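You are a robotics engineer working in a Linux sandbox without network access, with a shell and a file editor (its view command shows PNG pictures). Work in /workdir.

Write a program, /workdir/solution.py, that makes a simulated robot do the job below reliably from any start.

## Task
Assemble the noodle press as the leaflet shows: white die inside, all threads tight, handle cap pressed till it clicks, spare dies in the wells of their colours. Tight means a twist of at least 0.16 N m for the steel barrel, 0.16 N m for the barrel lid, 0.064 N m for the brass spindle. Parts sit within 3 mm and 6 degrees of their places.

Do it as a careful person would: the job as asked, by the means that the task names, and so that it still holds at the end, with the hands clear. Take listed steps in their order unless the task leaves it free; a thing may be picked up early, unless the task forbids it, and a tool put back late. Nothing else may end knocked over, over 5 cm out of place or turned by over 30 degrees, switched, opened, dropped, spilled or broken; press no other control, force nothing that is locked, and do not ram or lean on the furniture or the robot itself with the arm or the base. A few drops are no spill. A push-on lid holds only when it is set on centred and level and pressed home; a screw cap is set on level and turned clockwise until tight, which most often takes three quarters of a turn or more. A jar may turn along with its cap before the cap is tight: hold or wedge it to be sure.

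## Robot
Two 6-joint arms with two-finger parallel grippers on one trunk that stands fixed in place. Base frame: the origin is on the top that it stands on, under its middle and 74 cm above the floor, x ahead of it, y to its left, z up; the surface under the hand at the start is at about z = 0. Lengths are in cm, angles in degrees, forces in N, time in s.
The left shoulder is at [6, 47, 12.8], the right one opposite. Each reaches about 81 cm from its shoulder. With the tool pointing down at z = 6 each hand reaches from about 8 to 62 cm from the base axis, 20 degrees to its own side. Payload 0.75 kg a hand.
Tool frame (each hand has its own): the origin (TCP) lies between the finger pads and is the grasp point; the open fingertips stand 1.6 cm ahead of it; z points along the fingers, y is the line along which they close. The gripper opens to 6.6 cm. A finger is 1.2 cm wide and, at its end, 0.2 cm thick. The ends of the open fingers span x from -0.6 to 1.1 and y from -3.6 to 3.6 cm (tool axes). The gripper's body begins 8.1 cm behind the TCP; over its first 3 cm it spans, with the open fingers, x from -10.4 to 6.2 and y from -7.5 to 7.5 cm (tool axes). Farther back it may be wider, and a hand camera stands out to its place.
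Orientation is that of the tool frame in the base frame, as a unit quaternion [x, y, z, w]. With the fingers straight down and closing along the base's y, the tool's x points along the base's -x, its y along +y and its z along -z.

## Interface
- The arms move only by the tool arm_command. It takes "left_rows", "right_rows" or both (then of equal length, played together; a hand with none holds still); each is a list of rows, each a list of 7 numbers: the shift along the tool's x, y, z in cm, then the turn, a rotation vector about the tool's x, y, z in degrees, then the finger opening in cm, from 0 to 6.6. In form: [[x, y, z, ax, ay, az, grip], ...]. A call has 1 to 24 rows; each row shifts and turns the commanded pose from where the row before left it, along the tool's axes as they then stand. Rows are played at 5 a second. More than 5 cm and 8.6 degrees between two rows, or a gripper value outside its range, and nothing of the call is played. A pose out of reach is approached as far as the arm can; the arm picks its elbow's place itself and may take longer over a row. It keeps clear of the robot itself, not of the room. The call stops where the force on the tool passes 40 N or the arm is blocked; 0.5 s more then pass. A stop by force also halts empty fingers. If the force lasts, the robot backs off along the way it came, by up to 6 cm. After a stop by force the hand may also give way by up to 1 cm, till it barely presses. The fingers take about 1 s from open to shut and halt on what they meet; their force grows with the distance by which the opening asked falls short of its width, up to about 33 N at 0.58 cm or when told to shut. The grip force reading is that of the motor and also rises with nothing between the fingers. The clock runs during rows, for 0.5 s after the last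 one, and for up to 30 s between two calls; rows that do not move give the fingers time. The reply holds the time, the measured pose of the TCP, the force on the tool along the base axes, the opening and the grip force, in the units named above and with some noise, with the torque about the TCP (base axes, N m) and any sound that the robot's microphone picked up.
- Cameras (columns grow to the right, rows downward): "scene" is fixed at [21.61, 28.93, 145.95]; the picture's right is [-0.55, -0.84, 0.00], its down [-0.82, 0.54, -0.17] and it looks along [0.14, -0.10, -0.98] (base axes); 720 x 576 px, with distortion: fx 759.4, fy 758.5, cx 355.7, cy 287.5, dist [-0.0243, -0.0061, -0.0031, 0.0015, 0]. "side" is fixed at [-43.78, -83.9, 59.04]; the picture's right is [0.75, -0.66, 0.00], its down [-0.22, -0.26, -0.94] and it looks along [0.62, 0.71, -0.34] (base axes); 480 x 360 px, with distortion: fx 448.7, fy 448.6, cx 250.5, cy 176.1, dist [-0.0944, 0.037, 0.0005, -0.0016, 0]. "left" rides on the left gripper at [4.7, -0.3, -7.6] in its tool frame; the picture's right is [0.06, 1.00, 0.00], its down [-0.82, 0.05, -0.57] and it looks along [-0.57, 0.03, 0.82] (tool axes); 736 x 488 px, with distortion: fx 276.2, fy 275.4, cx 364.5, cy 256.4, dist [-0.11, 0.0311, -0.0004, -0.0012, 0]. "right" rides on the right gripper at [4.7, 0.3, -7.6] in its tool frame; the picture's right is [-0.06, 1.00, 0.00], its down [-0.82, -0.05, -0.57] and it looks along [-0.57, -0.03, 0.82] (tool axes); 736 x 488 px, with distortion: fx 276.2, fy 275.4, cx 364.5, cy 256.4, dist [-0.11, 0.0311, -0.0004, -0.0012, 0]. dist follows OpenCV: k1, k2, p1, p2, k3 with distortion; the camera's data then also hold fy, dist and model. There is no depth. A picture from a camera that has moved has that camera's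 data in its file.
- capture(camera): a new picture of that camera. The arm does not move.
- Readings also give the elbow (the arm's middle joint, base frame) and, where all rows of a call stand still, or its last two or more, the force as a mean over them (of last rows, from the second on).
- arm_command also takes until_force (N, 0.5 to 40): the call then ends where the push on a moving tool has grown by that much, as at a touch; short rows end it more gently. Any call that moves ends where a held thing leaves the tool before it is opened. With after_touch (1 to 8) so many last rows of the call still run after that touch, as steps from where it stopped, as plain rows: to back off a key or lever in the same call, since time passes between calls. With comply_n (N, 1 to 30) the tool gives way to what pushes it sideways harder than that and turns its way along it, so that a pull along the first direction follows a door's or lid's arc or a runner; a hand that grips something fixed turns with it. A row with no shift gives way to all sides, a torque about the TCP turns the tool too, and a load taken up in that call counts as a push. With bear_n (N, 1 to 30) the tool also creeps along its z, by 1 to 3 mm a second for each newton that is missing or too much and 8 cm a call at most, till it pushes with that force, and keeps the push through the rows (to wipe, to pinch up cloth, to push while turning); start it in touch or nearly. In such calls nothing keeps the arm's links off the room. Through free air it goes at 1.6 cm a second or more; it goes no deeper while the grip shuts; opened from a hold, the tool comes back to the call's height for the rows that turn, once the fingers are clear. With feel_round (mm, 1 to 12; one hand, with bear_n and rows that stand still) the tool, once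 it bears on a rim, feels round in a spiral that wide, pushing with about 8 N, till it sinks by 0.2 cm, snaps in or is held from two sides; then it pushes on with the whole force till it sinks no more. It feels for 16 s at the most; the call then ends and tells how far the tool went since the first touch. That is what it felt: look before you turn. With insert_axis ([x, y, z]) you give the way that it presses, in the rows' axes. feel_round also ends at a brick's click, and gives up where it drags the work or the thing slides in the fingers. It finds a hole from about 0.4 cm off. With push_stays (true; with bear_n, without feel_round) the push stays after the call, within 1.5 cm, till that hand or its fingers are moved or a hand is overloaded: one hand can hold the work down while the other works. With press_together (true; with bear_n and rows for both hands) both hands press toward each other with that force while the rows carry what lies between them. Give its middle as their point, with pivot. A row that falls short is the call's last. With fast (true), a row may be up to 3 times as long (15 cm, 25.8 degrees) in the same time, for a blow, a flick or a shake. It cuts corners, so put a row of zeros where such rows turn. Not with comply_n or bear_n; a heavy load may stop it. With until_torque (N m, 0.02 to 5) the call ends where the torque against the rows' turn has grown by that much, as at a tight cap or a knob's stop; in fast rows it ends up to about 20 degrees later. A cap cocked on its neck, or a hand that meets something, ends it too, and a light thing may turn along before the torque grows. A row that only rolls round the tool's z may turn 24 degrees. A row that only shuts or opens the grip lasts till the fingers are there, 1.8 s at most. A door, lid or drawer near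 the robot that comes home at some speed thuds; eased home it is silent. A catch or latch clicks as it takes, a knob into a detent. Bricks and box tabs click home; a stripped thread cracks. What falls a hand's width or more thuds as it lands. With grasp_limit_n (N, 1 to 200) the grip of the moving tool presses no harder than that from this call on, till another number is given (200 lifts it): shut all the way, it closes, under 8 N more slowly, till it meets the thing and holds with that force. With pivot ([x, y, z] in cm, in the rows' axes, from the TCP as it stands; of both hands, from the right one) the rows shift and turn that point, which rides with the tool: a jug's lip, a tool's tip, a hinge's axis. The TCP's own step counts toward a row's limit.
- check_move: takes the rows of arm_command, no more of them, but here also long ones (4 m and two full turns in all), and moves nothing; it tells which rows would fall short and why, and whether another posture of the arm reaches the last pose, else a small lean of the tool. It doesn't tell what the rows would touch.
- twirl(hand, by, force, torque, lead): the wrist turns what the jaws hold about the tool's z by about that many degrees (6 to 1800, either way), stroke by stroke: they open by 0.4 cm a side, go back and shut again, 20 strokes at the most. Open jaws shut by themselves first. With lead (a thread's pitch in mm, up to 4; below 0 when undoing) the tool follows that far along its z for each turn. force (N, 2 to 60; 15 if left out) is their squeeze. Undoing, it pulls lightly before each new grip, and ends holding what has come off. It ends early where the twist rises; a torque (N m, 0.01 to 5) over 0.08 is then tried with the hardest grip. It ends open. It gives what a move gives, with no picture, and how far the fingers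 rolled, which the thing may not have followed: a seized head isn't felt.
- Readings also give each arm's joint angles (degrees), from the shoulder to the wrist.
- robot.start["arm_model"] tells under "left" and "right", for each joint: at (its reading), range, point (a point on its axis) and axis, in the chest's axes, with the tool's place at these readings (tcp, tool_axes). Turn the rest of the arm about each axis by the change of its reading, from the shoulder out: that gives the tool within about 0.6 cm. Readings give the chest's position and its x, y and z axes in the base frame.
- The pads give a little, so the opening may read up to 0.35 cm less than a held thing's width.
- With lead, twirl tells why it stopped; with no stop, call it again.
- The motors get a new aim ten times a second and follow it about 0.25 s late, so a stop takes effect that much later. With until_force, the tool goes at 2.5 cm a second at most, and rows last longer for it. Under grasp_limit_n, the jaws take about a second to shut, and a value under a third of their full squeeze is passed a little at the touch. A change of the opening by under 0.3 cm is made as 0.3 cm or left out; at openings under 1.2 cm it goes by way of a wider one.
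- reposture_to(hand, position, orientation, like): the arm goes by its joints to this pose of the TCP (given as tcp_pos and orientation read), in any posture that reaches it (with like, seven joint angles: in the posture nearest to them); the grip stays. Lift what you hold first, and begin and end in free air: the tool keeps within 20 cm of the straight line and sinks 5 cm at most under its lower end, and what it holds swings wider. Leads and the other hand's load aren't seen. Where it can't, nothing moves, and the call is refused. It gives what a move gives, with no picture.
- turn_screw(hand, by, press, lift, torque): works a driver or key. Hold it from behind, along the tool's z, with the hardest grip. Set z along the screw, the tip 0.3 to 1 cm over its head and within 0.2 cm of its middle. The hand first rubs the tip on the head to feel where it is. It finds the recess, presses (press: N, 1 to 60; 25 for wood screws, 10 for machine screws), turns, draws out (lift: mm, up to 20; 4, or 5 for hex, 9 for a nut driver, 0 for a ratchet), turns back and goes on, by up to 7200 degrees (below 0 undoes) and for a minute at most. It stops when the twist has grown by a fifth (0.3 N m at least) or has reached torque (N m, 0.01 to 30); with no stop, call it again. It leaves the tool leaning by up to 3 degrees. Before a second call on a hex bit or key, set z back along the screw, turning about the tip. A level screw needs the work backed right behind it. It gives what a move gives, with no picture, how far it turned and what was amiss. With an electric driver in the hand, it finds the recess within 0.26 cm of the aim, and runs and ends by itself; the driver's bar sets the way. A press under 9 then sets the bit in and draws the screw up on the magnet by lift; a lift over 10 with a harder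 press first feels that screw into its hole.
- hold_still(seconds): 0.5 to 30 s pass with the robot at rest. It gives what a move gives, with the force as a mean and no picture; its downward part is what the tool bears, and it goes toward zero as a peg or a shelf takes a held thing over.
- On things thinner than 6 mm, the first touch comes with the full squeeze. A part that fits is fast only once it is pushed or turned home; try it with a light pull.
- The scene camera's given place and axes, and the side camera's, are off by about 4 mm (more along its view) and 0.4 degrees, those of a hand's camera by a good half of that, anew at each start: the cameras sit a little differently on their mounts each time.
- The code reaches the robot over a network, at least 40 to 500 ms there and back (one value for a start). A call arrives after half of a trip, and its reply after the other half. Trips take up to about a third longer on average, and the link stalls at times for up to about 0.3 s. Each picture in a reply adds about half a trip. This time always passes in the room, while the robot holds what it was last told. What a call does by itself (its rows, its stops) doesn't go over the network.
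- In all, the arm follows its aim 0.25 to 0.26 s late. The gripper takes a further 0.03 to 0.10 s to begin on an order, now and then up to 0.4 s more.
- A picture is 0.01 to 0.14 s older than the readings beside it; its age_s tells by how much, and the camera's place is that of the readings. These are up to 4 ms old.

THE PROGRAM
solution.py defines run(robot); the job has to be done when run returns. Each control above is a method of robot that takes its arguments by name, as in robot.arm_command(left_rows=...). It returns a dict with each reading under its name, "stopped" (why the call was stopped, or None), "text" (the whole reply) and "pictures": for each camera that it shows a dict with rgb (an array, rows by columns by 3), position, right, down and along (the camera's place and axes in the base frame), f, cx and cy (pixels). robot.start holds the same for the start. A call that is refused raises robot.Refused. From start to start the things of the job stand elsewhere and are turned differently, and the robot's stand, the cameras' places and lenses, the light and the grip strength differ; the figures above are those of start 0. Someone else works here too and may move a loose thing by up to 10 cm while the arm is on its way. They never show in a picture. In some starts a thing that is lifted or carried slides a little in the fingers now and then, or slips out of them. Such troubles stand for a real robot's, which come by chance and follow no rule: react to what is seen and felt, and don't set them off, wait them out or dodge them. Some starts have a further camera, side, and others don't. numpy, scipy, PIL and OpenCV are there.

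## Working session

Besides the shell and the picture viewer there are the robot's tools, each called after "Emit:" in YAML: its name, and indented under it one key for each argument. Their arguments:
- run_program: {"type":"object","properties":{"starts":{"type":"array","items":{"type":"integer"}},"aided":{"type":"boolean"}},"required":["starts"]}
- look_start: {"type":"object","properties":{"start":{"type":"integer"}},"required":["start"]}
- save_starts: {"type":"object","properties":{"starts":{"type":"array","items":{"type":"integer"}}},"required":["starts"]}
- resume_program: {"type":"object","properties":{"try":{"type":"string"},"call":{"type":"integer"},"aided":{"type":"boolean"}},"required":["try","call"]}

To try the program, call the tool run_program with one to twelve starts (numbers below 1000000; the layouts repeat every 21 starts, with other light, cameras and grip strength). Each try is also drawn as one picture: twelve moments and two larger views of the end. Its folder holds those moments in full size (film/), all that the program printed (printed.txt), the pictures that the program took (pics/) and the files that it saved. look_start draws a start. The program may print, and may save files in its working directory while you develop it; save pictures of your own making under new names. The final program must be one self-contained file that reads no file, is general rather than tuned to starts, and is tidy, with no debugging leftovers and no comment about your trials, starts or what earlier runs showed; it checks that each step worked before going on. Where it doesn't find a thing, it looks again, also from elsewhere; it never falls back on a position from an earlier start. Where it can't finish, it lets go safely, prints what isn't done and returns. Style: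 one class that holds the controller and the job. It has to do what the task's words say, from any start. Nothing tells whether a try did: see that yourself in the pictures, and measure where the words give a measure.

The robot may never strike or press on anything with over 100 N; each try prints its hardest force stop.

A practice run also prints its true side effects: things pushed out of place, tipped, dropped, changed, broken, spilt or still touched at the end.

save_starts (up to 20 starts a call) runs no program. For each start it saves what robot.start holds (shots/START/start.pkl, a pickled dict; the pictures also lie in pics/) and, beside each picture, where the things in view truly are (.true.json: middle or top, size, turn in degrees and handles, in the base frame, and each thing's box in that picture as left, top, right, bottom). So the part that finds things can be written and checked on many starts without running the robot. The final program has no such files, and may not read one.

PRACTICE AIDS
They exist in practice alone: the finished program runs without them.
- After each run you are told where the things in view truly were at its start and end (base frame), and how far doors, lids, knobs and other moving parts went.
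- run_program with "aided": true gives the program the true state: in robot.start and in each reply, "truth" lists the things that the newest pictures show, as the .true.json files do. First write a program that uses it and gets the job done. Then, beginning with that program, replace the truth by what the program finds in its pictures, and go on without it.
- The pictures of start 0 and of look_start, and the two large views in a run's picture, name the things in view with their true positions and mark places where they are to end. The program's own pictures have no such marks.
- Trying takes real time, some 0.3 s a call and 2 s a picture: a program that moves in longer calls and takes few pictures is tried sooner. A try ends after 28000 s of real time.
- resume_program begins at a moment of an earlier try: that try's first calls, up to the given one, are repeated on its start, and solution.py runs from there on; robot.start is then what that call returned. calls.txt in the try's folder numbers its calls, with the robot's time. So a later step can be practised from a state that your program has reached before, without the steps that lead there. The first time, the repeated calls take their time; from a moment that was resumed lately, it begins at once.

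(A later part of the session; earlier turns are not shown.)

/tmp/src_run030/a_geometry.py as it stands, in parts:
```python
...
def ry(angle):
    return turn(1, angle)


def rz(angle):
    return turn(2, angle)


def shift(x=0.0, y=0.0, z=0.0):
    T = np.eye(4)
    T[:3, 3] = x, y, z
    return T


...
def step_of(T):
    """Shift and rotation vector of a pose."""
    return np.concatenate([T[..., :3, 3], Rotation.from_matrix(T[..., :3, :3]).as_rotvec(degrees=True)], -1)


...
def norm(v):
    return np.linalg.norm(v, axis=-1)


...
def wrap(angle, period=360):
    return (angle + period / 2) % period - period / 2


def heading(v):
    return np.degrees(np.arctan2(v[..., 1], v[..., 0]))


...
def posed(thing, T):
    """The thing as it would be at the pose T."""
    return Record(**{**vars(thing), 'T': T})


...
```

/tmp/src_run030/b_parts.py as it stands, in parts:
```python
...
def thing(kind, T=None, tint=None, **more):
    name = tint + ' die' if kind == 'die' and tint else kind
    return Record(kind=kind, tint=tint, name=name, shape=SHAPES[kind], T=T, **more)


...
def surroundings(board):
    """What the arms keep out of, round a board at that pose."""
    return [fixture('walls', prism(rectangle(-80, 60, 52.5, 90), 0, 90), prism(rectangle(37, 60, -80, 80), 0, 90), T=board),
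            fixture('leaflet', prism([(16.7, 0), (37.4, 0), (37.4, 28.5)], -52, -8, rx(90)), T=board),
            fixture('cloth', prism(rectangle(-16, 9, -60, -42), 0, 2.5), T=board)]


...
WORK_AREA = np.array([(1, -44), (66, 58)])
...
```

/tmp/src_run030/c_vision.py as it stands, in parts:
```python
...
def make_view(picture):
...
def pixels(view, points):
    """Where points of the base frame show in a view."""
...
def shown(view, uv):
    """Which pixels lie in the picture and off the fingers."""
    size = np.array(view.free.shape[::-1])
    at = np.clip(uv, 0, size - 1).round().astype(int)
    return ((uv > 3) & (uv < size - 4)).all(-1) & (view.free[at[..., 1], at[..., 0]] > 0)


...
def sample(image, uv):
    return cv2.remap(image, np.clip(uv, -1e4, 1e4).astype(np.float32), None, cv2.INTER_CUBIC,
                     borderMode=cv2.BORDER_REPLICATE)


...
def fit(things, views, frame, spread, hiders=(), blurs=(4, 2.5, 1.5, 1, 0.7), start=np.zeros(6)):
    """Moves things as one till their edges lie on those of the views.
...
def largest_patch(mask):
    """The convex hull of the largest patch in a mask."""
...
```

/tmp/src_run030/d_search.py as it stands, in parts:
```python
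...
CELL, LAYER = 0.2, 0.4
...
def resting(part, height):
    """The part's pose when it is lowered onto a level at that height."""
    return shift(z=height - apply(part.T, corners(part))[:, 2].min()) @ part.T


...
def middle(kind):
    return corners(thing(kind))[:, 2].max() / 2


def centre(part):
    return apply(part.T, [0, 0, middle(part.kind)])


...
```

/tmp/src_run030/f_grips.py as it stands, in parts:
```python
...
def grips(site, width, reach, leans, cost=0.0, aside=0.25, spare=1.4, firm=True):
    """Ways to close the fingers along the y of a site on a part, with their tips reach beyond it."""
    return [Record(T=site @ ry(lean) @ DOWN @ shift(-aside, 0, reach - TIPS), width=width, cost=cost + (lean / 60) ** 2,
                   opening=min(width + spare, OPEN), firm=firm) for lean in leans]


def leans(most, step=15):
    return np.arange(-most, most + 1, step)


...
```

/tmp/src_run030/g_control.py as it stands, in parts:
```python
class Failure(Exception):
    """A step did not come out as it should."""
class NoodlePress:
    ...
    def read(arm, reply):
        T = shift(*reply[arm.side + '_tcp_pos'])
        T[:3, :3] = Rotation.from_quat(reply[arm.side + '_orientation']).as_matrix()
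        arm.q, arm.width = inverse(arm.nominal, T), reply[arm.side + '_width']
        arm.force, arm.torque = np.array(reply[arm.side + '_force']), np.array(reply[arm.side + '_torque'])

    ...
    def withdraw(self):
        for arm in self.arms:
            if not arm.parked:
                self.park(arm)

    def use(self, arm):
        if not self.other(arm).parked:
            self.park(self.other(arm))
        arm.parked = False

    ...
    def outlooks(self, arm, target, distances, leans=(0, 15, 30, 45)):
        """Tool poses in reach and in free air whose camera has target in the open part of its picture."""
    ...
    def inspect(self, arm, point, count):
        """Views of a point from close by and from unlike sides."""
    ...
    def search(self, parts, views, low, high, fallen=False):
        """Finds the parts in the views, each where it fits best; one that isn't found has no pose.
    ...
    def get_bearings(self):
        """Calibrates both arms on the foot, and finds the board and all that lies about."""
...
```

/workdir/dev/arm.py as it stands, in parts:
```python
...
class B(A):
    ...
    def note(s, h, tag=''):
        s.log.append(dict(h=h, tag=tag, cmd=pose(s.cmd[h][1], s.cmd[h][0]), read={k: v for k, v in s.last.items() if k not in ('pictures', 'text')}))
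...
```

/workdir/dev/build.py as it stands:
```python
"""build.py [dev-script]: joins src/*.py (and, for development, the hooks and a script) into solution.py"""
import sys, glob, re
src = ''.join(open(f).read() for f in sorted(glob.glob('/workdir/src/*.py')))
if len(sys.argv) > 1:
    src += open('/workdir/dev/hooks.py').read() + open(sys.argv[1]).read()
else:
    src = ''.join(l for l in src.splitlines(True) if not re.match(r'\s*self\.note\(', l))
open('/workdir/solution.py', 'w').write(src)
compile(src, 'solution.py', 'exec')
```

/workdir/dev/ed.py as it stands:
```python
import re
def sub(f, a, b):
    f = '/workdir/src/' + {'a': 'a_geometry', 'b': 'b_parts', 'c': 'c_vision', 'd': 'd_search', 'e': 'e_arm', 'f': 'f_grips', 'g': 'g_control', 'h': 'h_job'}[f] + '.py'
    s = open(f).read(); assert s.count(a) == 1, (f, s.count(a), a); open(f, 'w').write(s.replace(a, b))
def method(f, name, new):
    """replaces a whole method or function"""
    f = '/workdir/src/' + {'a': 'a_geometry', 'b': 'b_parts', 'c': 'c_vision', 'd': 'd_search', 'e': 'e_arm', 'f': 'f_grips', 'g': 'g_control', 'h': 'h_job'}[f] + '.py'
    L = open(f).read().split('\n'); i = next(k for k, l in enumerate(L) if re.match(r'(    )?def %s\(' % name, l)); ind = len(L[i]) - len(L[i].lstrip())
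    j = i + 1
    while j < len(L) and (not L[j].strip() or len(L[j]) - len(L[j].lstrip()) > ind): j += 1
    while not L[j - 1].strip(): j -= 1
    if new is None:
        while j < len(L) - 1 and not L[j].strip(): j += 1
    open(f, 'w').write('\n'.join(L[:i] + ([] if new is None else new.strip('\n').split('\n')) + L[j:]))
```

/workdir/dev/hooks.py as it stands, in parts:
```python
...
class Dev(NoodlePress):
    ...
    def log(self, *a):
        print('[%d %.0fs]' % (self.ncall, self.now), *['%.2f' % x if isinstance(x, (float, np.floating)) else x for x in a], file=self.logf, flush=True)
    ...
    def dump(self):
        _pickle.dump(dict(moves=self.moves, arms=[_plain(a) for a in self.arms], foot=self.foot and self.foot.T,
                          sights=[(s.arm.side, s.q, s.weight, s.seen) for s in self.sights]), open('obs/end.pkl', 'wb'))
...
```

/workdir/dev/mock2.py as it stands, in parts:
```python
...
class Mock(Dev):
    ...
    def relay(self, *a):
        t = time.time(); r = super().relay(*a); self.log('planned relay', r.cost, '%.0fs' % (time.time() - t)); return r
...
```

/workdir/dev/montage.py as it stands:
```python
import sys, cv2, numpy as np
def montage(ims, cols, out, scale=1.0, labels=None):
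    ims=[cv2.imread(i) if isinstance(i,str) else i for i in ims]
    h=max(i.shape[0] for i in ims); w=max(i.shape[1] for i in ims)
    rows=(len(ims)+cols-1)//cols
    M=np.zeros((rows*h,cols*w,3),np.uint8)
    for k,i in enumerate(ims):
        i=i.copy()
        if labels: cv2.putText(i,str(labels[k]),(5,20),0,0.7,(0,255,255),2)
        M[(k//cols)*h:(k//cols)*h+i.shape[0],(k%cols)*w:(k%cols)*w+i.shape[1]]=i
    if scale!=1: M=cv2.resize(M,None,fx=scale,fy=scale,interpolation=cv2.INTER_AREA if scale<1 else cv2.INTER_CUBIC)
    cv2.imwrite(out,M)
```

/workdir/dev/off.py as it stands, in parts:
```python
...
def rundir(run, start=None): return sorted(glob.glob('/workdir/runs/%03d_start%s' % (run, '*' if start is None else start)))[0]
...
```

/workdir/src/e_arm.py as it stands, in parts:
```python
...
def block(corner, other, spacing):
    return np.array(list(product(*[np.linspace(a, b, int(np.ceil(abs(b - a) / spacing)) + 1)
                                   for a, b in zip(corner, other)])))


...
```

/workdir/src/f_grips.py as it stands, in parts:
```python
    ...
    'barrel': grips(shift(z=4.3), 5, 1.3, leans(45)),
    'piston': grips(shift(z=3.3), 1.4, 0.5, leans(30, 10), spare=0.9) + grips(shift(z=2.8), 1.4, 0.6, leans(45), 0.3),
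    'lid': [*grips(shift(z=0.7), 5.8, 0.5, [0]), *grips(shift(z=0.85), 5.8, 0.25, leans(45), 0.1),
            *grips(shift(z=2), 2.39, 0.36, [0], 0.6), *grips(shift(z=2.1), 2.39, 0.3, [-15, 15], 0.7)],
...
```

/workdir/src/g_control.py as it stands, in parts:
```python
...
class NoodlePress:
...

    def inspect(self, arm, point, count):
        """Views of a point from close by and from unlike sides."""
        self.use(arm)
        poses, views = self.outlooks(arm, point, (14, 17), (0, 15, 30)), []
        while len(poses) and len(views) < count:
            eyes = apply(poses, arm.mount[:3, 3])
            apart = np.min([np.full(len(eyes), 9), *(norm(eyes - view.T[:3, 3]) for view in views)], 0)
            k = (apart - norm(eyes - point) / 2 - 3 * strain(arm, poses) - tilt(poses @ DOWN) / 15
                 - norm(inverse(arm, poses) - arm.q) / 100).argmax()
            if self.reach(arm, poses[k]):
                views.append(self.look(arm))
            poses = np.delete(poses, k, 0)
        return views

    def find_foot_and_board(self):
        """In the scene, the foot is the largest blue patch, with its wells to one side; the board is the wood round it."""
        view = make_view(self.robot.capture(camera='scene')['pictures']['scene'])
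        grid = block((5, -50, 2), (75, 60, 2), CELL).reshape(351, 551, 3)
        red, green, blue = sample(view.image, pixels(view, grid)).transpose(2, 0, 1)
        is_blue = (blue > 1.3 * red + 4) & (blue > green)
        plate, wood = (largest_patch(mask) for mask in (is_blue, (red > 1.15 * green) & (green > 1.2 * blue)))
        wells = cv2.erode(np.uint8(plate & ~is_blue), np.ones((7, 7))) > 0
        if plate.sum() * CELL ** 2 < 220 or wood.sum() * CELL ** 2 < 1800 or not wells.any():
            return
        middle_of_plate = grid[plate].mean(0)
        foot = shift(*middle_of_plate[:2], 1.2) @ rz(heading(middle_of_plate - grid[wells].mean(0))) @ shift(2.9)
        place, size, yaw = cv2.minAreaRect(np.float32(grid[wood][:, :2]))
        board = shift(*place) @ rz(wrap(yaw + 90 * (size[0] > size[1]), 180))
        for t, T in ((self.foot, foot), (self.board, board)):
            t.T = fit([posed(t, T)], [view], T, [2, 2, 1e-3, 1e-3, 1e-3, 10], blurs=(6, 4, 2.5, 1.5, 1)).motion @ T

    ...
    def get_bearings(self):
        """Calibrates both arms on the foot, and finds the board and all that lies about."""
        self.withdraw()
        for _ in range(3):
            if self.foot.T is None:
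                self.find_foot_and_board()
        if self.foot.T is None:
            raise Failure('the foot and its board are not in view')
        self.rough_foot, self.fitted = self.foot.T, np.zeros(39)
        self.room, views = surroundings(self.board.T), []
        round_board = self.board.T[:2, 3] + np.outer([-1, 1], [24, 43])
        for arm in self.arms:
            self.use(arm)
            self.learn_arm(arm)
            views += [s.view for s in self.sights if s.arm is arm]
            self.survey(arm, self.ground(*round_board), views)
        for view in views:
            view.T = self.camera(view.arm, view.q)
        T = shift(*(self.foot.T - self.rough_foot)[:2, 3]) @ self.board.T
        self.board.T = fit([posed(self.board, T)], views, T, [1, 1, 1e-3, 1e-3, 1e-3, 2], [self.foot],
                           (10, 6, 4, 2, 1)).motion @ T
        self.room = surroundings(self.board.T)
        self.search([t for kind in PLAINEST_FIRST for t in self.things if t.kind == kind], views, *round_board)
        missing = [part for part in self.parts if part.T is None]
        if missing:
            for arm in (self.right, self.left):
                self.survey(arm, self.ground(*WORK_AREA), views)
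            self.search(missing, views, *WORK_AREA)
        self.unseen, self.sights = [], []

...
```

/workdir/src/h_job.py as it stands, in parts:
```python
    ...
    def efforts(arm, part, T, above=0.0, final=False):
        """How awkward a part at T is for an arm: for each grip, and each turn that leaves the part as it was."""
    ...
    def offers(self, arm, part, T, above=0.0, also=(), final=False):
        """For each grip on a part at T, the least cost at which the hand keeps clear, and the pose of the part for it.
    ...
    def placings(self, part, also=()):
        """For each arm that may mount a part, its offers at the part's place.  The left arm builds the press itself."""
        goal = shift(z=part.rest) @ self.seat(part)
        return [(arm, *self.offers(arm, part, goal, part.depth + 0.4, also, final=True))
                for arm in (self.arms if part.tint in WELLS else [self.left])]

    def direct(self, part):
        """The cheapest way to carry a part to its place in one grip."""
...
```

```bash
cd /workdir && cat src/a_geometry.py src/c_vision.py src/e_arm.py
```

```text
"""Assembles the noodle press with two soft arms, guided by their hand cameras.

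Lengths are in cm and angles in degrees.  A pose is a 4 x 4 matrix in the base frame.
"""
from functools import cache
from itertools import product
from types import SimpleNamespace as Record

import cv2
import numpy as np
from scipy.optimize import least_squares
from scipy.spatial.transform import Rotation


# ---------------------------------------------------------------- poses

def turn(axis, angle):
    """Pose, or stack of poses, turned about the x (0), y (1) or z (2) axis."""
    a = np.radians(angle)
    i, j = (axis + 1) % 3, (axis + 2) % 3
    T = np.tile(np.eye(4), np.shape(a) + (1, 1))
    T[..., i, i] = T[..., j, j] = np.cos(a)
    T[..., j, i], T[..., i, j] = np.sin(a), -np.sin(a)
    return T


def rx(angle):
    return turn(0, angle)


def ry(angle):
    return turn(1, angle)


def rz(angle):
    return turn(2, angle)


def shift(x=0.0, y=0.0, z=0.0):
    T = np.eye(4)
    T[:3, 3] = x, y, z
    return T


def nudge(step):
    """Pose of a shift and a rotation vector."""
    T = shift(*step[:3])
    T[:3, :3] = cv2.Rodrigues(np.radians(np.array(step[3:], float)))[0]
    return T


def step_of(T):
    """Shift and rotation vector of a pose."""
    return np.concatenate([T[..., :3, 3], Rotation.from_matrix(T[..., :3, :3]).as_rotvec(degrees=True)], -1)


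def inv(T):
    return np.linalg.inv(T)


def apply(T, points):
    return np.asarray(points, float) @ np.swapaxes(T[..., :3, :3], -1, -2) + (
        T[..., None, :3, 3] if np.ndim(points) > 1 else T[..., :3, 3])


def norm(v):
    return np.linalg.norm(v, axis=-1)


def unit(v):
    return v / (norm(v)[..., None] + 1e-12)


def wrap(angle, period=360):
    return (angle + period / 2) % period - period / 2


def heading(v):
    return np.degrees(np.arctan2(v[..., 1], v[..., 0]))


def tilt(T):
    """Angle between a pose's z and the vertical."""
    return np.degrees(np.arccos(np.clip(T[..., 2, 2], -1, 1)))


def about(point, T):
    """The motion T, carried out about a point with the base's axes."""
    return shift(*point) @ T @ shift(*-np.asarray(point))


def between(A, B, share):
    """Pose that far along the straight way from A to B."""
    return A @ nudge(share * step_of(inv(A) @ B))


DOWN = ry(180)


# ---------------------------------------------------------------- solids

def lathe(outline, at=np.eye(4), mute=()):
    """Solid of revolution; its (r, z) outline runs counter-clockwise.  Muted corners show no edge."""
    a = np.array(outline, float)
    b = np.roll(a, -1, 0)
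    along = unit(b - a)
    normal = np.stack([along[:, 1], -along[:, 0]], 1)
    shown = a[:, 0] > 0
    shown[list(mute)] = False
    middle = (a[:, 1].min() + a[:, 1].max()) / 2
    return Record(at=at, back=inv(at), a=a, b=b, normal=normal, shown=shown, real=a[:, 0] + b[:, 0] > 0,
                  sharp=(normal * np.roll(normal, 1, 0)).sum(1) < 0.9, centre=np.array([0, 0, middle]),
                  radius=np.hypot(a[:, 0], a[:, 1] - middle).max(),
                  edges=lathe_edges, hides=lathe_hides, gap=lathe_gap, corners=lathe_corners)


def lathe_edges(s, eye, step):
    points, ways, outs = [np.zeros((0, 3))], [np.zeros((0, 3))], [np.zeros((0, 3))]
    for i in np.flatnonzero(s.shown):
        r, z = s.a[i]
        count = int(np.clip(2 * np.pi * r / step, 10, 120))
        angle = (np.arange(count) + 0.37 * i) * 2 * np.pi / count
        c, n, one = np.cos(angle), np.sin(angle), np.ones(count)
        to_eye = np.stack([eye[0] * c + eye[1] * n - r, (eye[2] - z) * one], 1)
        before, after = to_eye @ s.normal[i - 1] > 0, to_eye @ s.normal[i] > 0
        keep = before | after if s.sharp[i] else before != after
        out = unit(s.normal[i - 1] + s.normal[i])
        points.append(np.stack([r * c, r * n, z * one], 1)[keep])
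        ways.append(np.stack([-n, c, 0 * one], 1)[keep])
        outs.append(np.stack([out[0] * c, out[0] * n, out[1] * one], 1)[keep])
    for a, b, out in zip(s.a, s.b, s.normal):
        count = int(norm(b - a) / step + 0.7)
        if out[0] < 0.05 or not count:
            continue
        c = (a[0] - out[1] * (eye[2] - a[1]) / out[0]) / (norm(eye[:2]) + 1e-9)
        for side in (-1, 1) if abs(c) < 1 else ():
            angle = np.arctan2(eye[1], eye[0]) + side * np.arccos(c)
            plane = np.array([[np.cos(angle), np.sin(angle), 0], [0, 0, 1]])
            points.append((a + np.outer((np.arange(count) + 0.5) / count, b - a)) @ plane)
            ways.append(np.tile(unit(b - a) @ plane, (count, 1)))
            outs.append(np.tile(out @ plane, (count, 1)))
    return np.vstack(points), np.vstack(ways), np.vstack(outs)


def lathe_hides(s, points, eye):
    (x, y, z), (dx, dy, dz) = points.T[:, :, None], (eye - points).T[:, :, None]
    a, b = s.a[s.real], s.b[s.real]
    flat = np.abs(a[:, 1] - b[:, 1]) < 1e-6
    with np.errstate(all='ignore'):
        t = (a[flat, 1] - z) / dz
        r = np.hypot(x + t * dx, y + t * dy)
        hit = ((t > 0) & (t < 1) & ((r - a[flat, 0]) * (r - b[flat, 0]) <= 0)).any(1)
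        a, b = a[~flat], b[~flat]
        slope = (b[:, 0] - a[:, 0]) / (b[:, 1] - a[:, 1])
        r, dr = a[:, 0] + slope * (z - a[:, 1]), slope * dz
        square, linear = dx * dx + dy * dy - dr * dr, x * dx + y * dy - r * dr
        root = np.sqrt(linear ** 2 - square * (x * x + y * y - r * r))
        for t in ((-linear - root) / square, (-linear + root) / square):
            hit |= ((t > 0) & (t < 1) & ((z + t * dz - a[:, 1]) * (z + t * dz - b[:, 1]) <= 0)).any(1)
    return hit


def lathe_gap(s, points):
    a, way = s.a[s.real], (s.b - s.a)[s.real]
    d = np.stack([norm(points[:, :2]), points[:, 2]], 1)[:, None] - a
    gap = norm(d - np.clip((d * way).sum(2) / (way * way).sum(1), 0, 1)[..., None] * way).min(1)
    crossed = ((d[..., 1] < 0) != (d[..., 1] < way[:, 1])) & (
        (d[..., 0] * way[:, 1] - d[..., 1] * way[:, 0]) * way[:, 1] < 0)
    return np.where(crossed.sum(1) % 2, -gap, gap)


def lathe_corners(s):
    rings = [apply(rz(np.arange(0, 360, 45 if r < 1.4 else 18)), [r, 0, z]) for r, z in s.a if r > 0]
    return np.vstack(rings)


def prism(polygon, low, high, at=np.eye(4), mute=(), floor=True):
    """Convex prism over a counter-clockwise polygon.  Muted sides show no edge."""
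    a = np.array(polygon, float)
    b = np.roll(a, -1, 0)
    along = unit(b - a)
    normal = np.stack([along[:, 1], -along[:, 0], 0 * along[:, 0]], 1)
    shown = np.ones(len(a), bool)
    shown[list(mute)] = False
    return Record(at=at, back=inv(at), a=a, b=b, z=(low, high), shown=shown, floor=floor,
                  planes=np.vstack([normal, [[0, 0, -1], [0, 0, 1]]]),
                  offsets=np.r_[(normal[:, :2] * a).sum(1), -low, high],
                  centre=np.r_[a.mean(0), (low + high) / 2],
                  radius=np.hypot(norm(a - a.mean(0)).max(), (high - low) / 2),
                  edges=prism_edges, hides=prism_hides, gap=prism_gap, corners=prism_corners)


def prism_edges(s, eye, step):
    front = s.planes @ eye > s.offsets
    lines = []
    for i in np.flatnonzero(s.shown):
        for cap in (-2, -1) if s.floor else (-1,):
            if front[i] or front[cap]:
                lines.append((np.r_[s.a[i], s.z[cap]], np.r_[s.b[i], s.z[cap]], s.planes[i] + s.planes[cap]))
        j = (i - 1) % len(s.a)
        if s.shown[j] and (front[i] != front[j] or front[i] and s.planes[i] @ s.planes[j] < 0.7):
            lines.append((np.r_[s.a[i], s.z[0]], np.r_[s.a[i], s.z[1]], s.planes[i] + s.planes[j]))
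    a, b, out = np.reshape(lines, (-1, 3, 3)).transpose(1, 0, 2)
    counts = (norm(b - a) / step + 0.6).astype(int)
    line = np.repeat(np.arange(len(a)), counts)
    share = (np.arange(len(line)) - (np.cumsum(counts) - counts)[line] + 0.5) / counts[line]
    return a[line] + share[:, None] * (b - a)[line], unit(b - a)[line], unit(out)[line]


def prism_hides(s, points, eye):
    gap, rate = s.offsets - points @ s.planes.T, (eye - points) @ s.planes.T
    t = gap / np.where(np.abs(rate) < 1e-9, 1e-9, rate)
    return np.where(rate < -1e-9, t, 0).max(1, initial=0) < np.where(rate >= -1e-9, t, 1).min(1, initial=1)


def prism_gap(s, points):
    return (points @ s.planes.T - s.offsets).max(1)


def prism_corners(s):
    return np.array([np.r_[corner, z] for corner in s.a for z in s.z])


def rectangle(x0, x1, y0, y1, radius=0):
    corners = (x1 - radius, y1 - radius), (x0 + radius, y1 - radius), (x0 + radius, y0 + radius), (x1 - radius, y0 + radius)
    return [(x + radius * np.cos(a), y + radius * np.sin(a)) for k, (x, y) in enumerate(corners)
            for a in np.radians(90 * k + np.linspace(0, 90, 5 if radius else 1))]


def hexagon(radius):
    return [(radius * np.cos(a), radius * np.sin(a)) for a in np.radians(np.arange(30, 390, 60))]


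def posed(thing, T):
    """The thing as it would be at the pose T."""
    return Record(**{**vars(thing), 'T': T})


def corners(thing):
    """Points on a thing's corners and rims, in its own frame."""
    return np.vstack([apply(s.at, s.corners(s)) for s in thing.shape])


def gaps(things, points, far=4.0):
    """Distance of each point from the nearest of the things, up to far."""
    flat = points.reshape(-1, 3)
    gap = np.full(len(flat), float(far))
    for thing in things:
        for s in thing.shape:
            centre = apply(thing.T @ s.at, s.centre)
            near = np.flatnonzero(((flat - centre) ** 2).sum(1) < (s.radius + far) ** 2)
            if len(near):
                gap[near] = np.minimum(gap[near], s.gap(s, apply(s.back @ inv(thing.T), flat[near])))
    return gap.reshape(points.shape[:-1])


def hidden(things, points, eye):
    """Which points lie behind any of the things, as seen from eye."""
    out = np.zeros(len(points), bool)
    way = eye - points
    length = (way * way).sum(1)
    for thing in things:
        for s in thing.shape:
            to_centre = apply(thing.T @ s.at, s.centre) - points
            share = np.clip((to_centre * way).sum(1) / length, 0, 1)
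            near = np.flatnonzero((norm(share[:, None] * way - to_centre) < s.radius) & ~out)
            if len(near):
                back = s.back @ inv(thing.T)
                out[near] = s.hides(s, apply(back, points[near]), apply(back, eye))
    return out


def edges(thing, eye, step):
    """Points on the edges of a thing that face eye, their directions, and points just off the surface."""
    found = []
    for s in thing.shape:
        T = thing.T @ s.at
        points, ways, outs = s.edges(s, apply(inv(T), eye), step)
        points = apply(T, points)
        found.append((points, ways @ T[:3, :3].T, points + 0.02 * outs @ T[:3, :3].T + 0.05 * unit(eye - points)))
    return [np.vstack(column) for column in zip(*found)]


# ---------------------------------------------------------------- pictures

def make_view(picture):
    u, _, vt = np.linalg.svd(np.array([picture['right'], picture['down'], picture['along']], float).T)
    T = shift(*picture['position'])
    T[:3, :3] = u @ vt
    image = cv2.GaussianBlur(picture['rgb'].astype(np.float32), (0, 0), 0.6)
    return Record(T=T, image=image, free=np.ones(image.shape[:2], np.uint8),
                  focal=np.array([picture['f'], picture.get('fy', picture['f'])]),
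                  centre=np.array([picture['cx'], picture['cy']]),
                  lens=np.array(picture.get('dist', np.zeros(5)), float))


def pixels(view, points):
    """Where points of the base frame show in a view."""
    local = apply(inv(view.T), points)
    depth = np.maximum(local[..., 2], 1e-3)
    x, y = local[..., 0] / depth, local[..., 1] / depth
    k1, k2, p1, p2, k3 = view.lens
    r2 = np.minimum(x * x + y * y, 9)
    gain = 1 + r2 * (k1 + r2 * (k2 + r2 * k3))
    return np.stack([x * gain + 2 * p1 * x * y + p2 * (r2 + 2 * x * x),
                     y * gain + p1 * (r2 + 2 * y * y) + 2 * p2 * x * y], -1) * view.focal + view.centre


def shown(view, uv):
    """Which pixels lie in the picture and off the fingers."""
    size = np.array(view.free.shape[::-1])
    at = np.clip(uv, 0, size - 1).round().astype(int)
    return ((uv > 3) & (uv < size - 4)).all(-1) & (view.free[at[..., 1], at[..., 0]] > 0)


def worth(view, points, tall=4):
    """How well a view shows things that stand at these points: 1 from near and above, 0 not at all."""
    way = view.T[:3, 3] - points
    near = np.clip((48 - norm(way)) / 18, 0, 1)
    steep = np.clip((unit(way)[..., 2] - 0.55) / 0.25, 0, 1)
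    return near * steep * shown(view, pixels(view, points)) * shown(view, pixels(view, points + [0, 0, tall]))


def sample(image, uv):
    return cv2.remap(image, np.clip(uv, -1e4, 1e4).astype(np.float32), None, cv2.INTER_CUBIC,
                     borderMode=cv2.BORDER_REPLICATE)


def outline(view, things, hiders=(), spacing=4):
    """The edge points of things that a view shows, with their pixels and the edges' normals there."""
    eye = view.T[:3, 3]
    found = [edges(t, eye, spacing * norm(t.T[:3, 3] - eye) / view.focal[0]) for t in things]
    points, ways, off = (np.vstack(column) for column in zip(*found))
    uv = pixels(view, points)
    keep = shown(view, uv)
    keep[keep] = ~hidden([*things, *hiders], off[keep], eye)
    along = unit(pixels(view, points[keep] + 0.01 * ways[keep]) - uv[keep])
    return points[keep], uv[keep], np.stack([-along[:, 1], along[:, 0]], 1)


def edge_peaks(view, uv, normals, reach):
    """Offsets and strengths of the clearest picture edges along each normal."""
    offsets = np.arange(-reach - 1, reach + 1.1, 0.5)
    line = uv[:, None] + offsets[:, None] * normals[:, None]
    side = (normals[:, ::-1] * [1.2, -1.2])[:, None]
    left, middle, right = (sample(view.image, line + k * side) for k in (-1, 0, 1))
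    mean = (left + middle + right) / 3
    across = np.sqrt(((mean[:, 2:] - mean[:, :-2]) ** 2).mean(2))
    along = np.sqrt(((right - left)[:, 2:-2] ** 2).mean(2)) / 2.4
    a, b, c = across[:, :-2], across[:, 1:-1], across[:, 2:]
    peak = (b > a) & (b >= c)
    where = np.where(peak, offsets[2:-2] + 0.25 * (a - c) / np.minimum(a - 2 * b + c, -1e-6), 0)
    contrast = np.maximum(b - 1.5 * along, 0) / (2 + 0.03 * mean[:, 2:-2].mean(2))
    strength = peak * contrast ** 2 / (1 + contrast ** 2) * (1 + 0.15 * np.log1p(contrast))
    best = np.argsort(-strength, 1)[:, :4]
    return np.take_along_axis(where, best, 1), np.take_along_axis(strength, best, 1)


def match(where, strength, expected, blur):
    """For each model edge, the offset of the picture edge near it and the trust in that."""
    weight = strength * np.exp(-0.5 * ((where - expected[:, None]) / blur) ** 2)
    total = weight.sum(1)
    return (weight * where).sum(1) / (total + 1e-9), total / (total + 0.15)


def fit(things, views, frame, spread, hiders=(), blurs=(4, 2.5, 1.5, 1, 0.7), start=np.zeros(6)):
    """Moves things as one till their edges lie on those of the views.

    spread tells how far they may be off, as a shift and a turn in frame.  The result holds the
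    motion, the share of edges that were matched, their count and the fit's information matrix.
    """
    prior = np.diag(1 / np.array(spread, float) ** 2)
    step, axes = np.array(start, float), frame[:3, :3]
    for blur in blurs:
        motion = frame @ nudge(step) @ inv(frame)
        moved = [posed(t, motion @ t.T) for t in things]
        rows = []
        for view in views:
            points, uv, normals = outline(view, moved, hiders)
            if len(points):
                slope = np.stack([((pixels(view, points + 1e-3 * a) - uv) * normals).sum(1) for a in axes.T], 1) / 1e-3
                lever = apply(inv(frame), points) - step[:3]
                rows.append((np.hstack([slope, np.radians(np.cross(lever, slope))]),
                             *edge_peaks(view, uv, normals, int(2.5 * blur + 1))))
        if not rows:
            return Record(motion=np.eye(4), step=step, score=0, count=0, information=prior)
        slopes, where, strength = (np.vstack(column) for column in zip(*rows))
        change = np.zeros(6)
        for _ in range(6):
            offset, trust = match(where, strength, slopes @ change, blur)
            weighted = slopes.T * trust / (2 * blur) ** 2
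            change = np.linalg.solve(weighted @ slopes + prior, weighted @ offset - prior @ step)
        step = step + change
    trust = match(where, strength, slopes @ change, 0.8)[1]
    return Record(motion=frame @ nudge(step) @ inv(frame), step=step, score=trust.mean(), count=len(trust),
                  information=weighted @ slopes + prior)


def edge_field(image):
    """Per pixel, the direction of the edge through it (doubled, as a vector) times its clearness."""
    gx, gy = (cv2.Sobel(image, cv2.CV_32F, *order, scale=0.125) for order in ((1, 0), (0, 1)))
    field = np.stack([(gx * gx - gy * gy).mean(2), (2 * gx * gy).mean(2)], -1)
    return field / ((gx * gx + gy * gy).mean(2) + (2 + 0.03 * image.mean(2)) ** 2)[..., None]


def aim_view(view, things, reach):
    """Turns a view whose direction is up to reach pixels off, so that it meets the things' edges."""
    field = cv2.GaussianBlur(edge_field(view.image) * view.free[..., None], (0, 0), 2)
    field = np.pad(field, ((reach, reach), (reach, reach), (0, 0)))
    best = -np.inf
    for roll in np.arange(-8, 8.1, 2):
        _, uv, normals = outline(posed(view, view.T @ rz(roll)), things, spacing=6)
        votes = np.zeros((2 * reach + 1, 2 * reach + 1), np.float32)
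        for (u, v), (c, s) in zip(uv.round().astype(int), normals):
            votes += field[v:v + 2 * reach + 1, u:u + 2 * reach + 1] @ np.float32([c * c - s * s, 2 * c * s])
        if len(uv) and votes.max() > best:
            best, seen = votes.max(), (roll, uv.mean(0), np.unravel_index(votes.argmax(), votes.shape))
    if best > -np.inf:
        roll, middle, (v, u) = seen
        was, now = (unit(np.r_[(p - view.centre) / view.focal, 1]) for p in (middle, middle + [u - reach, v - reach]))
        view.T = view.T @ rz(roll) @ nudge(np.r_[0, 0, 0, np.degrees(np.cross(now, was))])


def largest_patch(mask):
    """The convex hull of the largest patch in a mask."""
    mask = cv2.morphologyEx(np.uint8(mask), cv2.MORPH_OPEN, np.ones((3, 3)))
    hull = np.zeros_like(mask)
    patches = cv2.findContours(mask, cv2.RETR_EXTERNAL, cv2.CHAIN_APPROX_SIMPLE)[0]
    if patches:
        cv2.fillConvexPoly(hull, cv2.convexHull(max(patches, key=cv2.contourArea)), 1)
    return hull > 0


# ---------------------------------------------------------------- arm and hand

OPEN = 6.6
TIPS = 1.6              # how far the fingertips stand ahead of the TCP
LOWEST = np.array([-130, -60, 11, -100, 14, -168])
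HIGHEST = np.array([130, 77, 152, 100, 120, 168])
STIFFNESS = np.array([43, 265, 227, 10.4, 37, 10.4]) * 100 * np.radians(1) ** 2     # N cm a degree, for each degree

# How far an arm's joints, its camera's mount and its base may be off what is read.
DOUBTS = (2, 1.5, 1.5, 4, 4, 4), (0.13, 0.13, 0.28, 0.2, 0.2, 0.2), (0.25, 0.25, 0.2, 0.4, 0.4, 0.01)

# Corners of a shut finger, on the side of +y.
FINGER = np.array([(-0.3, 0, 1.6), (0.9, 0, 1.6), (-0.3, 0.3, 1.6), (0.9, 0.3, 1.6),
                   (-2.8, 0, -5.5), (2.8, 0, -5.5), (-2.8, 4.2, -5.5), (2.8, 4.2, -5.5),
                   (-2.8, 0, -8.1), (2.8, 0, -8.1), (-2.8, 4.2, -8.1), (2.8, 4.2, -8.1)])


def links(arm, q):
    """Poses of elbow, wrist and tool at the joint angles q."""
    q = np.moveaxis(q, -1, 0)
    elbow = arm.root @ rz(q[0]) @ ry(q[1]) @ shift(z=arm.lengths[0])
    wrist = elbow @ ry(q[2]) @ shift(z=arm.lengths[1])
    return elbow, wrist, wrist @ rz(q[3]) @ ry(q[4]) @ rz(q[5]) @ shift(z=arm.lengths[2])


def forward(arm, q):
    return links(arm, q)[2]


def inverse(arm, T):
    """Joint angles of a tool pose, with the elbow up; a pose out of reach gets a straight arm."""
    upper, fore, hand = arm.lengths
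    T = inv(arm.root) @ T
    way = T[..., :3, 3] - hand * T[..., :3, 2]
    elbow = np.arccos(np.clip((norm(way) ** 2 - upper ** 2 - fore ** 2) / (2 * upper * fore), -1, 1))
    lift = np.arctan2(norm(way[..., :2]), way[..., 2]) - np.arctan2(fore * np.sin(elbow), upper + fore * np.cos(elbow))
    rest = ry(-np.degrees(lift + elbow)) @ rz(-heading(way)) @ T
    return np.degrees(np.stack([np.radians(heading(way)), lift, elbow, np.arctan2(rest[..., 1, 2], rest[..., 0, 2]),
                                np.arccos(np.clip(rest[..., 2, 2], -1, 1)),
                                np.arctan2(rest[..., 2, 1], -rest[..., 2, 0])], -1))


def bend(arm, T):
    """The elbow's angle as it is read at a true tool pose; the straighter it is, the less the tool keeps its height."""
    return inverse(arm, T)[..., 2] - arm.offset[2]


def strain(arm, T):
    """How awkward a true tool pose is for the arm; infinite where it is out of reach."""
    q = inverse(arm, T) - arm.offset
    room = np.minimum(q - LOWEST, HIGHEST - q)
    cost = (np.maximum(1 - room / [20, 10, 16, 60, 20, 40], 0) ** 2).sum(-1)
    return np.where((room > 0).all(-1), cost, np.inf)


def block(corner, other, spacing):
    return np.array(list(product(*[np.linspace(a, b, int(np.ceil(abs(b - a) / spacing)) + 1)
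                                   for a, b in zip(corner, other)])))


def hand_balls(width):
    """Balls (x, y, z, radius) that fill the hand, in the tool frame, with a margin that grows from the tips back."""
    finger = []
    for z in (1.5, 1.1, 0.5, -0.3, -1.3, -2.5, -4, -5.5, -7):
        low, high, thick = (np.interp(-z, [-TIPS, 5.5], FINGER[rows, axis]) for rows, axis in (([0, 4], 0), ([1, 5], 0), ([2, 6], 1)))
        radius = min(thick / 2, TIPS - z, 1.0)
        for x, y in product(np.linspace(low + radius, high - radius, 3), (radius, thick - radius)):
            finger.append((x, y + width / 2, z, radius))
    body = np.vstack([block((-2.2, -4.2, -9.4), (2.2, 4.2, -12), 2.2), block((-9.1, -1.2, -9.6), (-4, 1.2, -12), 2.6),
                      block((4.9, -0.8, -7.6), (4.9, 0.8, -9), 2), [(0, -6.5, -9.4), (0, 6.5, -9.4)]])
    wrist = [(0, 0, z, 3.8) for z in (-14, -17, -20)]
    balls = np.vstack([finger, np.array(finger) * [1, -1, 1, 1], np.c_[body, np.full(len(body), 1.4)], wrist])
    balls[:, 3] += np.clip(0.05 * (1 - balls[:, 2]), 0, 0.5)
    return balls


def finger_mask(view, width):
    """Which pixels of a hand's camera, posed in the tool frame, are free of the fingers."""
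    free = np.ones(view.free.shape, np.uint8)
    for side in (-1, 1):
        points = (FINGER + [0, width / 2, 0]) * [1, side, 1]
        points = np.vstack([np.linspace(a, b, 16) for a, b in product(points[:4], points[4:])])
        local = apply(inv(view.T), points)
        uv = pixels(view, points[norm(local[:, :2]) < 3 * local[:, 2]])
        cv2.fillConvexPoly(free, cv2.convexHull(uv.astype(np.int32)), 0)
    return cv2.erode(free, np.ones((5, 5), np.uint8))


def trail(q, play):
    """How far the joints' aims have to lead their angles; play runs from -1 to 1 with the way each joint turns."""
    load = 43 * np.sin(np.radians(q[1])) + 30 * np.sin(np.radians(q[1] + q[2]))
    sag = np.array([0, 0.79 - 0.0272 * load, 0, 0, 0, 0])
    return sag + play * np.array([0.15, 0.37 + 0.0139 * load, 0.41, 0.24, 0.26, 0.22])


def joint_line(a, b):
    return np.linspace(a, b, int(np.abs((b - a) * [1, 1, 1, 0.5, 0.5, 0.3]).max() / 1.2) + 2)


def straight_line(arm, A, B):
    step = step_of(inv(A) @ B)
    count = int(max(norm(step[:3]) / 0.5, norm(step[3:]) / 2)) + 2
    return inverse(arm, np.array([A @ nudge(share * step) for share in np.linspace(0, 1, count)]))
```

```bash
cd /workdir && python3 - <<'E'
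import re,glob
for d in sorted(glob.glob('runs/02[2-9]_*')+glob.glob('runs/030_*')):
    try: L=open(d+'/log.txt').read().split('\n')
    except: continue
    for i,l in enumerate(L):
        if 'TROUBLE' in l and ('left the tool' in l or 'not where' in l):
            f=next((x for x in L[i:] if '] find' in x),'')
            t=[x for x in L[:i] if '] take' in x][-1].split('] take ')[1].split(' lean')[0]
            m=re.search(r'array\(\[(.*)\]\), np.float64\(([\d.e-]+)',f)
            if 'left the tool' in l or 'spindle' not in t: print(d[5:], 'slip' if 'left the' in l else 'moved', t, m and (m.group(1), round(float(m.group(2)))))
E
grep -h "carrier foot" runs/030_*/log.txt | awk '{print $5}' | sort -n | sed -n '1p;2p;3p;10p;$p' | tr '\n' ' '
```

```text
022_start0 moved bridge left ('34.55, 51.67,  1.5 ', 5)
022_start1 moved cap left (' 25.21, -10.29,   1.86', 2)
022_start3 moved piston left None
025_start10 slip spindle left ('12.57,  4.97,  1.08', 93)
025_start2 slip red die right (' 38.69, -15.33,   1.96', 2)
025_start4 moved bowl left ('36.9 , 29.91,  3.2 ', 0)
025_start4 slip yellow die left ('32.82,  2.28,  3.49', 25)
025_start6 moved lid left ('25.69,  5.64,  2.28', 1)
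025_start7 slip bridge left ('40.78, 35.48,  2.05', 0)
025_start7 moved lid right (' 40.85, -23.69,   2.35', 0)
025_start8 slip spindle right (' 44.81, -16.47,   2.41', 9)
025_start8 slip spindle right (' 44.72, -16.59,   2.4 ', 4)
025_start8 slip spindle right (' 44.64, -16.74,   2.46', 3)
025_start8 slip spindle right (' 44.5 , -16.68,   2.44', 4)
025_start8 slip spindle right (' 44.41, -16.82,   2.44', 0)
025_start8 slip spindle right None
025_start8 slip spindle right (' 44.29, -16.77,   2.55', 3)
025_start8 slip spindle right (' 44.19, -16.91,   2.43', 3)
025_start8 slip spindle right None
026_start11 moved red die left None
026_start13 moved piston left (' 6.49, 32.56,  1.75', 0)
026_start13 slip piston left (' 7.89, 31.66,  1.74', 0)
026_start14 moved lid left ('11.98, 16.84,  1.14', 1)
026_start7 slip pillar left ('45.13, 41.39,  3.43', 0)
026_start7 slip pillar left ('41.64, 22.19,  4.48', 1)
029_start11 moved bowl left ('38.64, 33.92,  3.15', 0)
029_start11 slip lid left ('25.96, 12.87,  2.25', 1)
029_start17 moved handle right (' 48.06, -29.51,   1.33', 51)
029_start18 moved piston left ('13.07, 32.91,  1.84', 0)
029_start20 slip pillar left ('40.05, 49.02,  0.73', 90)
029_start20 slip pillar left ('40.03, 48.98,  0.73', 90)
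029_start40 moved cap left ('20.71, -5.22,  1.87', 0)
029_start8 slip bridge left ('40.58, 43.91,  1.99', 0)
029_start8 slip bridge left None
030_start42 moved lid left ('21.7 , -8.54,  2.23', 1)
030_start43 moved bowl left ('43.02, 31.49,  3.19', 0)
030_start50 slip spindle left ('62.17,  5.07,  1.24', 91)
030_start51 moved piston left ('24.85, 23.88,  3.04', 1)
030_start53 slip bridge left ('38.18, 47.36,  1.76', 13)
0.57 0.58 0.60 0.63 0.83 
```

```bash
cd /workdir/dev; cat mock2.py; cat > /tmp/top.py <<'E'
from off import *
import re
rd=rundir(30,45); L=open(rd+'/log.txt').read()
seen=set()
for c,name in re.findall(r'\[(\d+) \d+s\] MOUNT (.*)',L):
    if name in seen or name in ('bowl','pillar','bridge','spindle','handle','green die','yellow die','red die'): continue
    seen.add(name); res=[]
    for lean in {'piston':(115,180),'lid':(90,160)}.get(name,(90,180)):
      r=[]
      for yaw in (0,90,180,270):
        d=Dev(None,rd+'/ck_%s.pkl'%c,log=False); d.room=surroundings(d.board.T)
        p=next(p for p in d.parts if not p.done)
        p.T=shift(30,32)@resting(thing(p.kind,rz(yaw)@ry(lean)@shift(z=-middle(p.kind))),1.2)
        for q in d.parts:
            if q is not p and not q.done and q.T is not None and norm((q.T-p.T)[:2,3])<7: q.T=None
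        r.append((round(d.direct(p).cost,1),round(d.relay(p).cost,1)))
      print(name,lean,[tuple(map(float,x)) for x in r])
E
PYTHONPATH=.:$PYTHONPATH timeout 550 python3 /tmp/top.py
```

```text
"""mock2.py layouts... : the whole job against a perfect, contact-free fake robot, with the parts where real runs found them"""
exec(open("/workdir/dev/off.py").read())
import os
def layout(s):
    f = '/workdir/out/layout%d.pkl' % s
    if not os.path.exists(f):
        if s in (5, 9, 13):
            old = _In(open(rundir(10, s) + '/ck_stock2.pkl', 'rb')).load(); L = [(t.name, t.T) for t in old['things']]
        else:
            d = rundir(9, s); E = end(d); arms = {a.side: a for a in E['arms']}; V = [v for v in allobs(d) if v.o.tag in ('cal', 'survey')]
            for a in arms.values(): a.root = shift(*a.shoulder)
            for v in V: v.T = NoodlePress.camera(arms[v.o.side], v.q)
            n = NoodlePress(Record(start=pickle.load(open(f'/workdir/shots/{s}/start.pkl', 'rb')))); n.foot.T = E['foot']; n.board.T = T = n.foot.T @ shift(-7.2, .3, -n.foot.T[2, 3])
            n.board.T = fit([n.board], V, T, [1, 1, 1e-3, 1e-3, 1e-3, 2], [n.foot], (10, 6, 4, 2, 1)).motion @ T; n.room = surroundings(n.board.T)
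            n.search([t for kind in PLAINEST_FIRST for t in n.things if t.kind == kind], V, *WORK_AREA); L = [(t.name, t.T) for t in n.things]
        pickle.dump(L, open(f, 'wb'))
    return pickle.load(open(f, 'rb'))
class Fake:
    Refused = ValueError
    def __init__(self, s): self.start = pickle.load(open(f'/workdir/shots/{s}/start.pkl', 'rb')); self.t = 0; self.heard = None
    def bind(self, d): self.d = d; self.aim = {a.side: a.aim.copy() for a in d.arms}; self.w = {a.side: a.width for a in d.arms}
    def reply(self):
        r = {'time': self.t, 'stopped': None, 'text': 'ok'}
        for a in self.d.arms:
            q = inverse(a.nominal, self.aim[a.side]); T = forward(a.nominal, q - trail(q, 0)); s = a.side
            r.update({s + '_tcp_pos': T[:3, 3], s + '_orientation': Rotation.from_matrix(T[:3, :3]).as_quat(), s + '_width': self.w[s], s + '_force': np.zeros(3), s + '_torque': np.zeros(3)})
        return r
    def arm_command(self, **kw):
        for s in ('left', 'right'):
            for row in kw.get(s + '_rows', []): self.aim[s] = self.aim[s] @ nudge(row[:6]); self.w[s] = row[6] or self.width; self.t += 0.2
        self.t += 0.7; return self.reply()
class Mock(Dev):
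    def get_bearings(self):
        L = list(layout(self.s))
        for t in self.things:
            k = next((k for k, (n, T) in enumerate(L) if n == t.name), None)
            if k is not None: t.T, t.score = L.pop(k)[1], 0.7
        self.room, self.unseen = surroundings(self.board.T), []
        for a in self.arms: self.park(a)
        globals()['fit'] = lambda *a, **k: Record(motion=np.eye(4), step=np.zeros(6), score=0.8, count=200)
    def look(self, arm): return Record(T=self.camera(arm, arm.q))
    def close_on(self, arm, part, grip): self.robot._r.width = grip.width; return super().close_on(arm, part, grip)
    def stroke(self, arm, part):
        a, _ = super().stroke(arm, part); part.total = getattr(part, 'total', 0) + a; return a, part.total >= 360 * THREADS[part.kind][1] + 20
    def press_home(self, arm, cap):
        self.robot._r.width = 0
        try: super().press_home(arm, cap)
        except Failure: self.heard = 'snap'
    def find(self, part, near=None): raise Failure('mock: ' + part.name + ' lost')
    def relay(self, *a):
        t = time.time(); r = super().relay(*a); self.log('planned relay', r.cost, '%.0fs' % (time.time() - t)); return r
_fit = fit; _trail = trail
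def trail(q, play): return _trail(q, 0)
for s in map(int, sys.argv[1:]):
    fit = _fit; layout(s); os.makedirs('/tmp/mock%d' % s, exist_ok=True); os.chdir('/tmp/mock%d' % s)
    f = Fake(s); d = Mock(f); f.bind(d); d.s = s; t = time.time(); d.assemble(); print(s, 'cpu %.0f robot %.0f calls %d' % (time.time() - t, d.now, d.ncall))
white die 90 [(1.9, 1.5), (2.0, 1.5), (2.4, 1.7), (2.0, 1.5)]
white die 180 [(inf, inf), (inf, inf), (inf, inf), (inf, inf)]
barrel 90 [(1.7, 1.3), (1.8, 1.4), (2.2, 1.5), (1.9, 1.4)]
barrel 180 [(inf, inf), (inf, inf), (inf, inf), (inf, inf)]
piston 115 [(inf, inf), (inf, inf), (inf, inf), (inf, inf)]
piston 180 [(inf, inf), (inf, inf), (inf, inf), (inf, inf)]
lid 90 [(1.8, 1.6), (1.9, 1.6), (2.3, 1.7), (1.8, 1.5)]
lid 160 [(inf, inf), (inf, inf), (inf, inf), (inf, inf)]
cap 90 [(inf, inf), (inf, inf), (inf, inf), (inf, inf)]
cap 180 [(inf, inf), (inf, inf), (inf, inf), (inf, inf)]
```

```bash
cd /workdir/dev; cat > /tmp/top2.py <<'E'
from off import *
import re
rd=rundir(30,45); L=open(rd+'/log.txt').read()
for c,name in re.findall(r'\[(\d+) \d+s\] MOUNT (.*)',L):
    if name!='cap': continue
    d=Dev(None,rd+'/ck_%s.pkl'%c,log=False); d.room=surroundings(d.board.T)
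    p=next(p for p in d.parts if not p.done)
    for lean in (0,90):
      for yaw in (0,90):
        p.T=shift(25,28)@resting(thing(p.kind,rz(yaw)@ry(lean)@shift(z=-middle(p.kind))),1.2)
        print(lean,yaw,centre(p),d.offers(d.left,p,p.T)[0], d.efforts(d.left,p,p.T).min(1))
    print(d.placings(p)[0][1])
E
PYTHONPATH=.:$PYTHONPATH timeout 550 python3 /tmp/top2.py
```

```text
0 0 [25.   28.    1.95] [0.26 1.4  0.58 0.2  0.05 0.19 0.54 1.11] [0.   1.13 0.43 0.14 0.05 0.14 0.42 0.89]
0 90 [25.   28.    1.95] [0.26 1.4  0.58 0.2  0.05 0.19 0.54 1.11] [0.   1.13 0.43 0.14 0.05 0.14 0.42 0.89]
90 0 [25.  28.   2.2] [ inf 1.16  inf  inf  inf  inf  inf 2.28] [ inf 0.89 1.17 1.97  inf 2.71 1.57 1.12]
90 90 [25.  28.   2.2] [ inf 1.96  inf  inf  inf  inf  inf 1.87] [ inf 1.21 1.78 2.54  inf 2.86 1.79 1.21]
[0.91 0.89 0.42 0.14 1.37 0.14 0.42 0.89]
```

```bash
cd /workdir/dev; cat > /tmp/x.py <<'E'
from ed import *
sub('f',"""    'piston': grips(shift(z=3.3), 1.4, 0.5, leans(30, 10), spare=0.9) + grips(shift(z=2.8), 1.4, 0.6, leans(45), 0.3),
""","""    'piston': [*grips(shift(z=3.3), 1.4, 0.5, leans(30, 10), spare=0.9), *grips(shift(z=2.8), 1.4, 0.6, leans(45), 0.3),
               *grips(shift(z=2.9), 1.4, 0.2, [-65, 65], 1, firm=False)],
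""")
sub('g','''    def inspect(self, arm, point, count):
        """Views of a point from close by and from unlike sides."""
        self.use(arm)
        poses, views = self.outlooks(arm, point, (14, 17), (0, 15, 30)), []''','''    def inspect(self, arm, point, count, distances=(14, 17)):
        """Views of a point from unlike sides."""
        self.use(arm)
        poses, views = self.outlooks(arm, point, distances, (0, 15, 30)), []''')
method('g','find_foot_and_board','''    def overviews(self):
        """Views of the whole work place: from the fixed camera first, then from each hand held high."""
        for _ in range(2):
            yield make_view(self.robot.capture(camera='scene')['pictures']['scene'])
        for arm in self.arms:
            yield from self.inspect(arm, np.r_[WORK_AREA.mean(0), 0], 4, [46])

    def find_foot_and_board(self):
        """From afar, the foot is the largest blue patch, with its wells to one side; the board is the wood round it."""
        grid = block((5, -50, 2), (75, 60, 2), CELL).reshape(351, 551, 3)
        for view in self.overviews():
            uv = pixels(view, grid)
            red, green, blue = sample(view.image, uv).transpose(2, 0, 1) * shown(view, uv)
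            is_blue = (blue > 1.3 * red + 4) & (blue > green)
            plate, wood = (largest_patch(mask) for mask in (is_blue, (red > 1.15 * green) & (green > 1.2 * blue)))
            wells = cv2.erode(np.uint8(plate & ~is_blue), np.ones((7, 7))) > 0
            if plate.sum() * CELL ** 2 > 220 and wood.sum() * CELL ** 2 > 1800 and wells.any():
                break
        else:
            raise Failure('the foot and its board are not to be found')
        middle_of_plate = grid[plate].mean(0)
        foot = shift(*middle_of_plate[:2], 1.2) @ rz(heading(middle_of_plate - grid[wells].mean(0))) @ shift(2.9)
        place, size, yaw = cv2.minAreaRect(np.float32(grid[wood][:, :2]))
        board = shift(*place) @ rz(wrap(yaw + 90 * (size[0] > size[1]), 180))
        for t, T in ((self.foot, foot), (self.board, board)):
            t.T = fit([posed(t, T)], [view], T, [2, 2, 1e-3, 1e-3, 1e-3, 10], blurs=(6, 4, 2.5, 1.5, 1)).motion @ T
        self.note('rough', plate.sum() * CELL ** 2, wood.sum() * CELL ** 2, size, step_of(self.foot.T), step_of(self.board.T))
''')
sub('g','''        for _ in range(3):
            if self.foot.T is None:
                self.find_foot_and_board()
        if self.foot.T is None:
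            raise Failure('the foot and its board are not in view')
''','''        self.find_foot_and_board()
''')
E
PYTHONPATH=.:$PYTHONPATH python3 /tmp/x.py; sed -i "s/'piston':(115,180)/'piston':(113,)/; s/if name in seen or name in (.*): continue/if name in seen or name!='piston': continue/; s/shift(30,32)/shift(25,28)/" /tmp/top.py; PYTHONPATH=.:$PYTHONPATH python3 /tmp/top.py
cat > x12.py <<'E'
class NoScene(Dev):
    def overviews(self):
        for k, view in enumerate(super().overviews()):
            if k >= 2: yield view
def run(robot):
    d = NoScene(robot); d.tag = 'job'
    try:
        d.get_bearings(); print('foot', step_of(d.foot.T), 'board', step_of(d.board.T), 'missing', [p.name for p in d.parts if p.T is None]); d.withdraw()
    except Exception: d.log(_tb.format_exc()); print('CRASH')
    finally: d.dump()
E
cd .. && python3 dev/build.py dev/x12.py
```

```text
piston 113 [(inf, inf), (inf, inf), (inf, 2.7), (inf, inf)]
```

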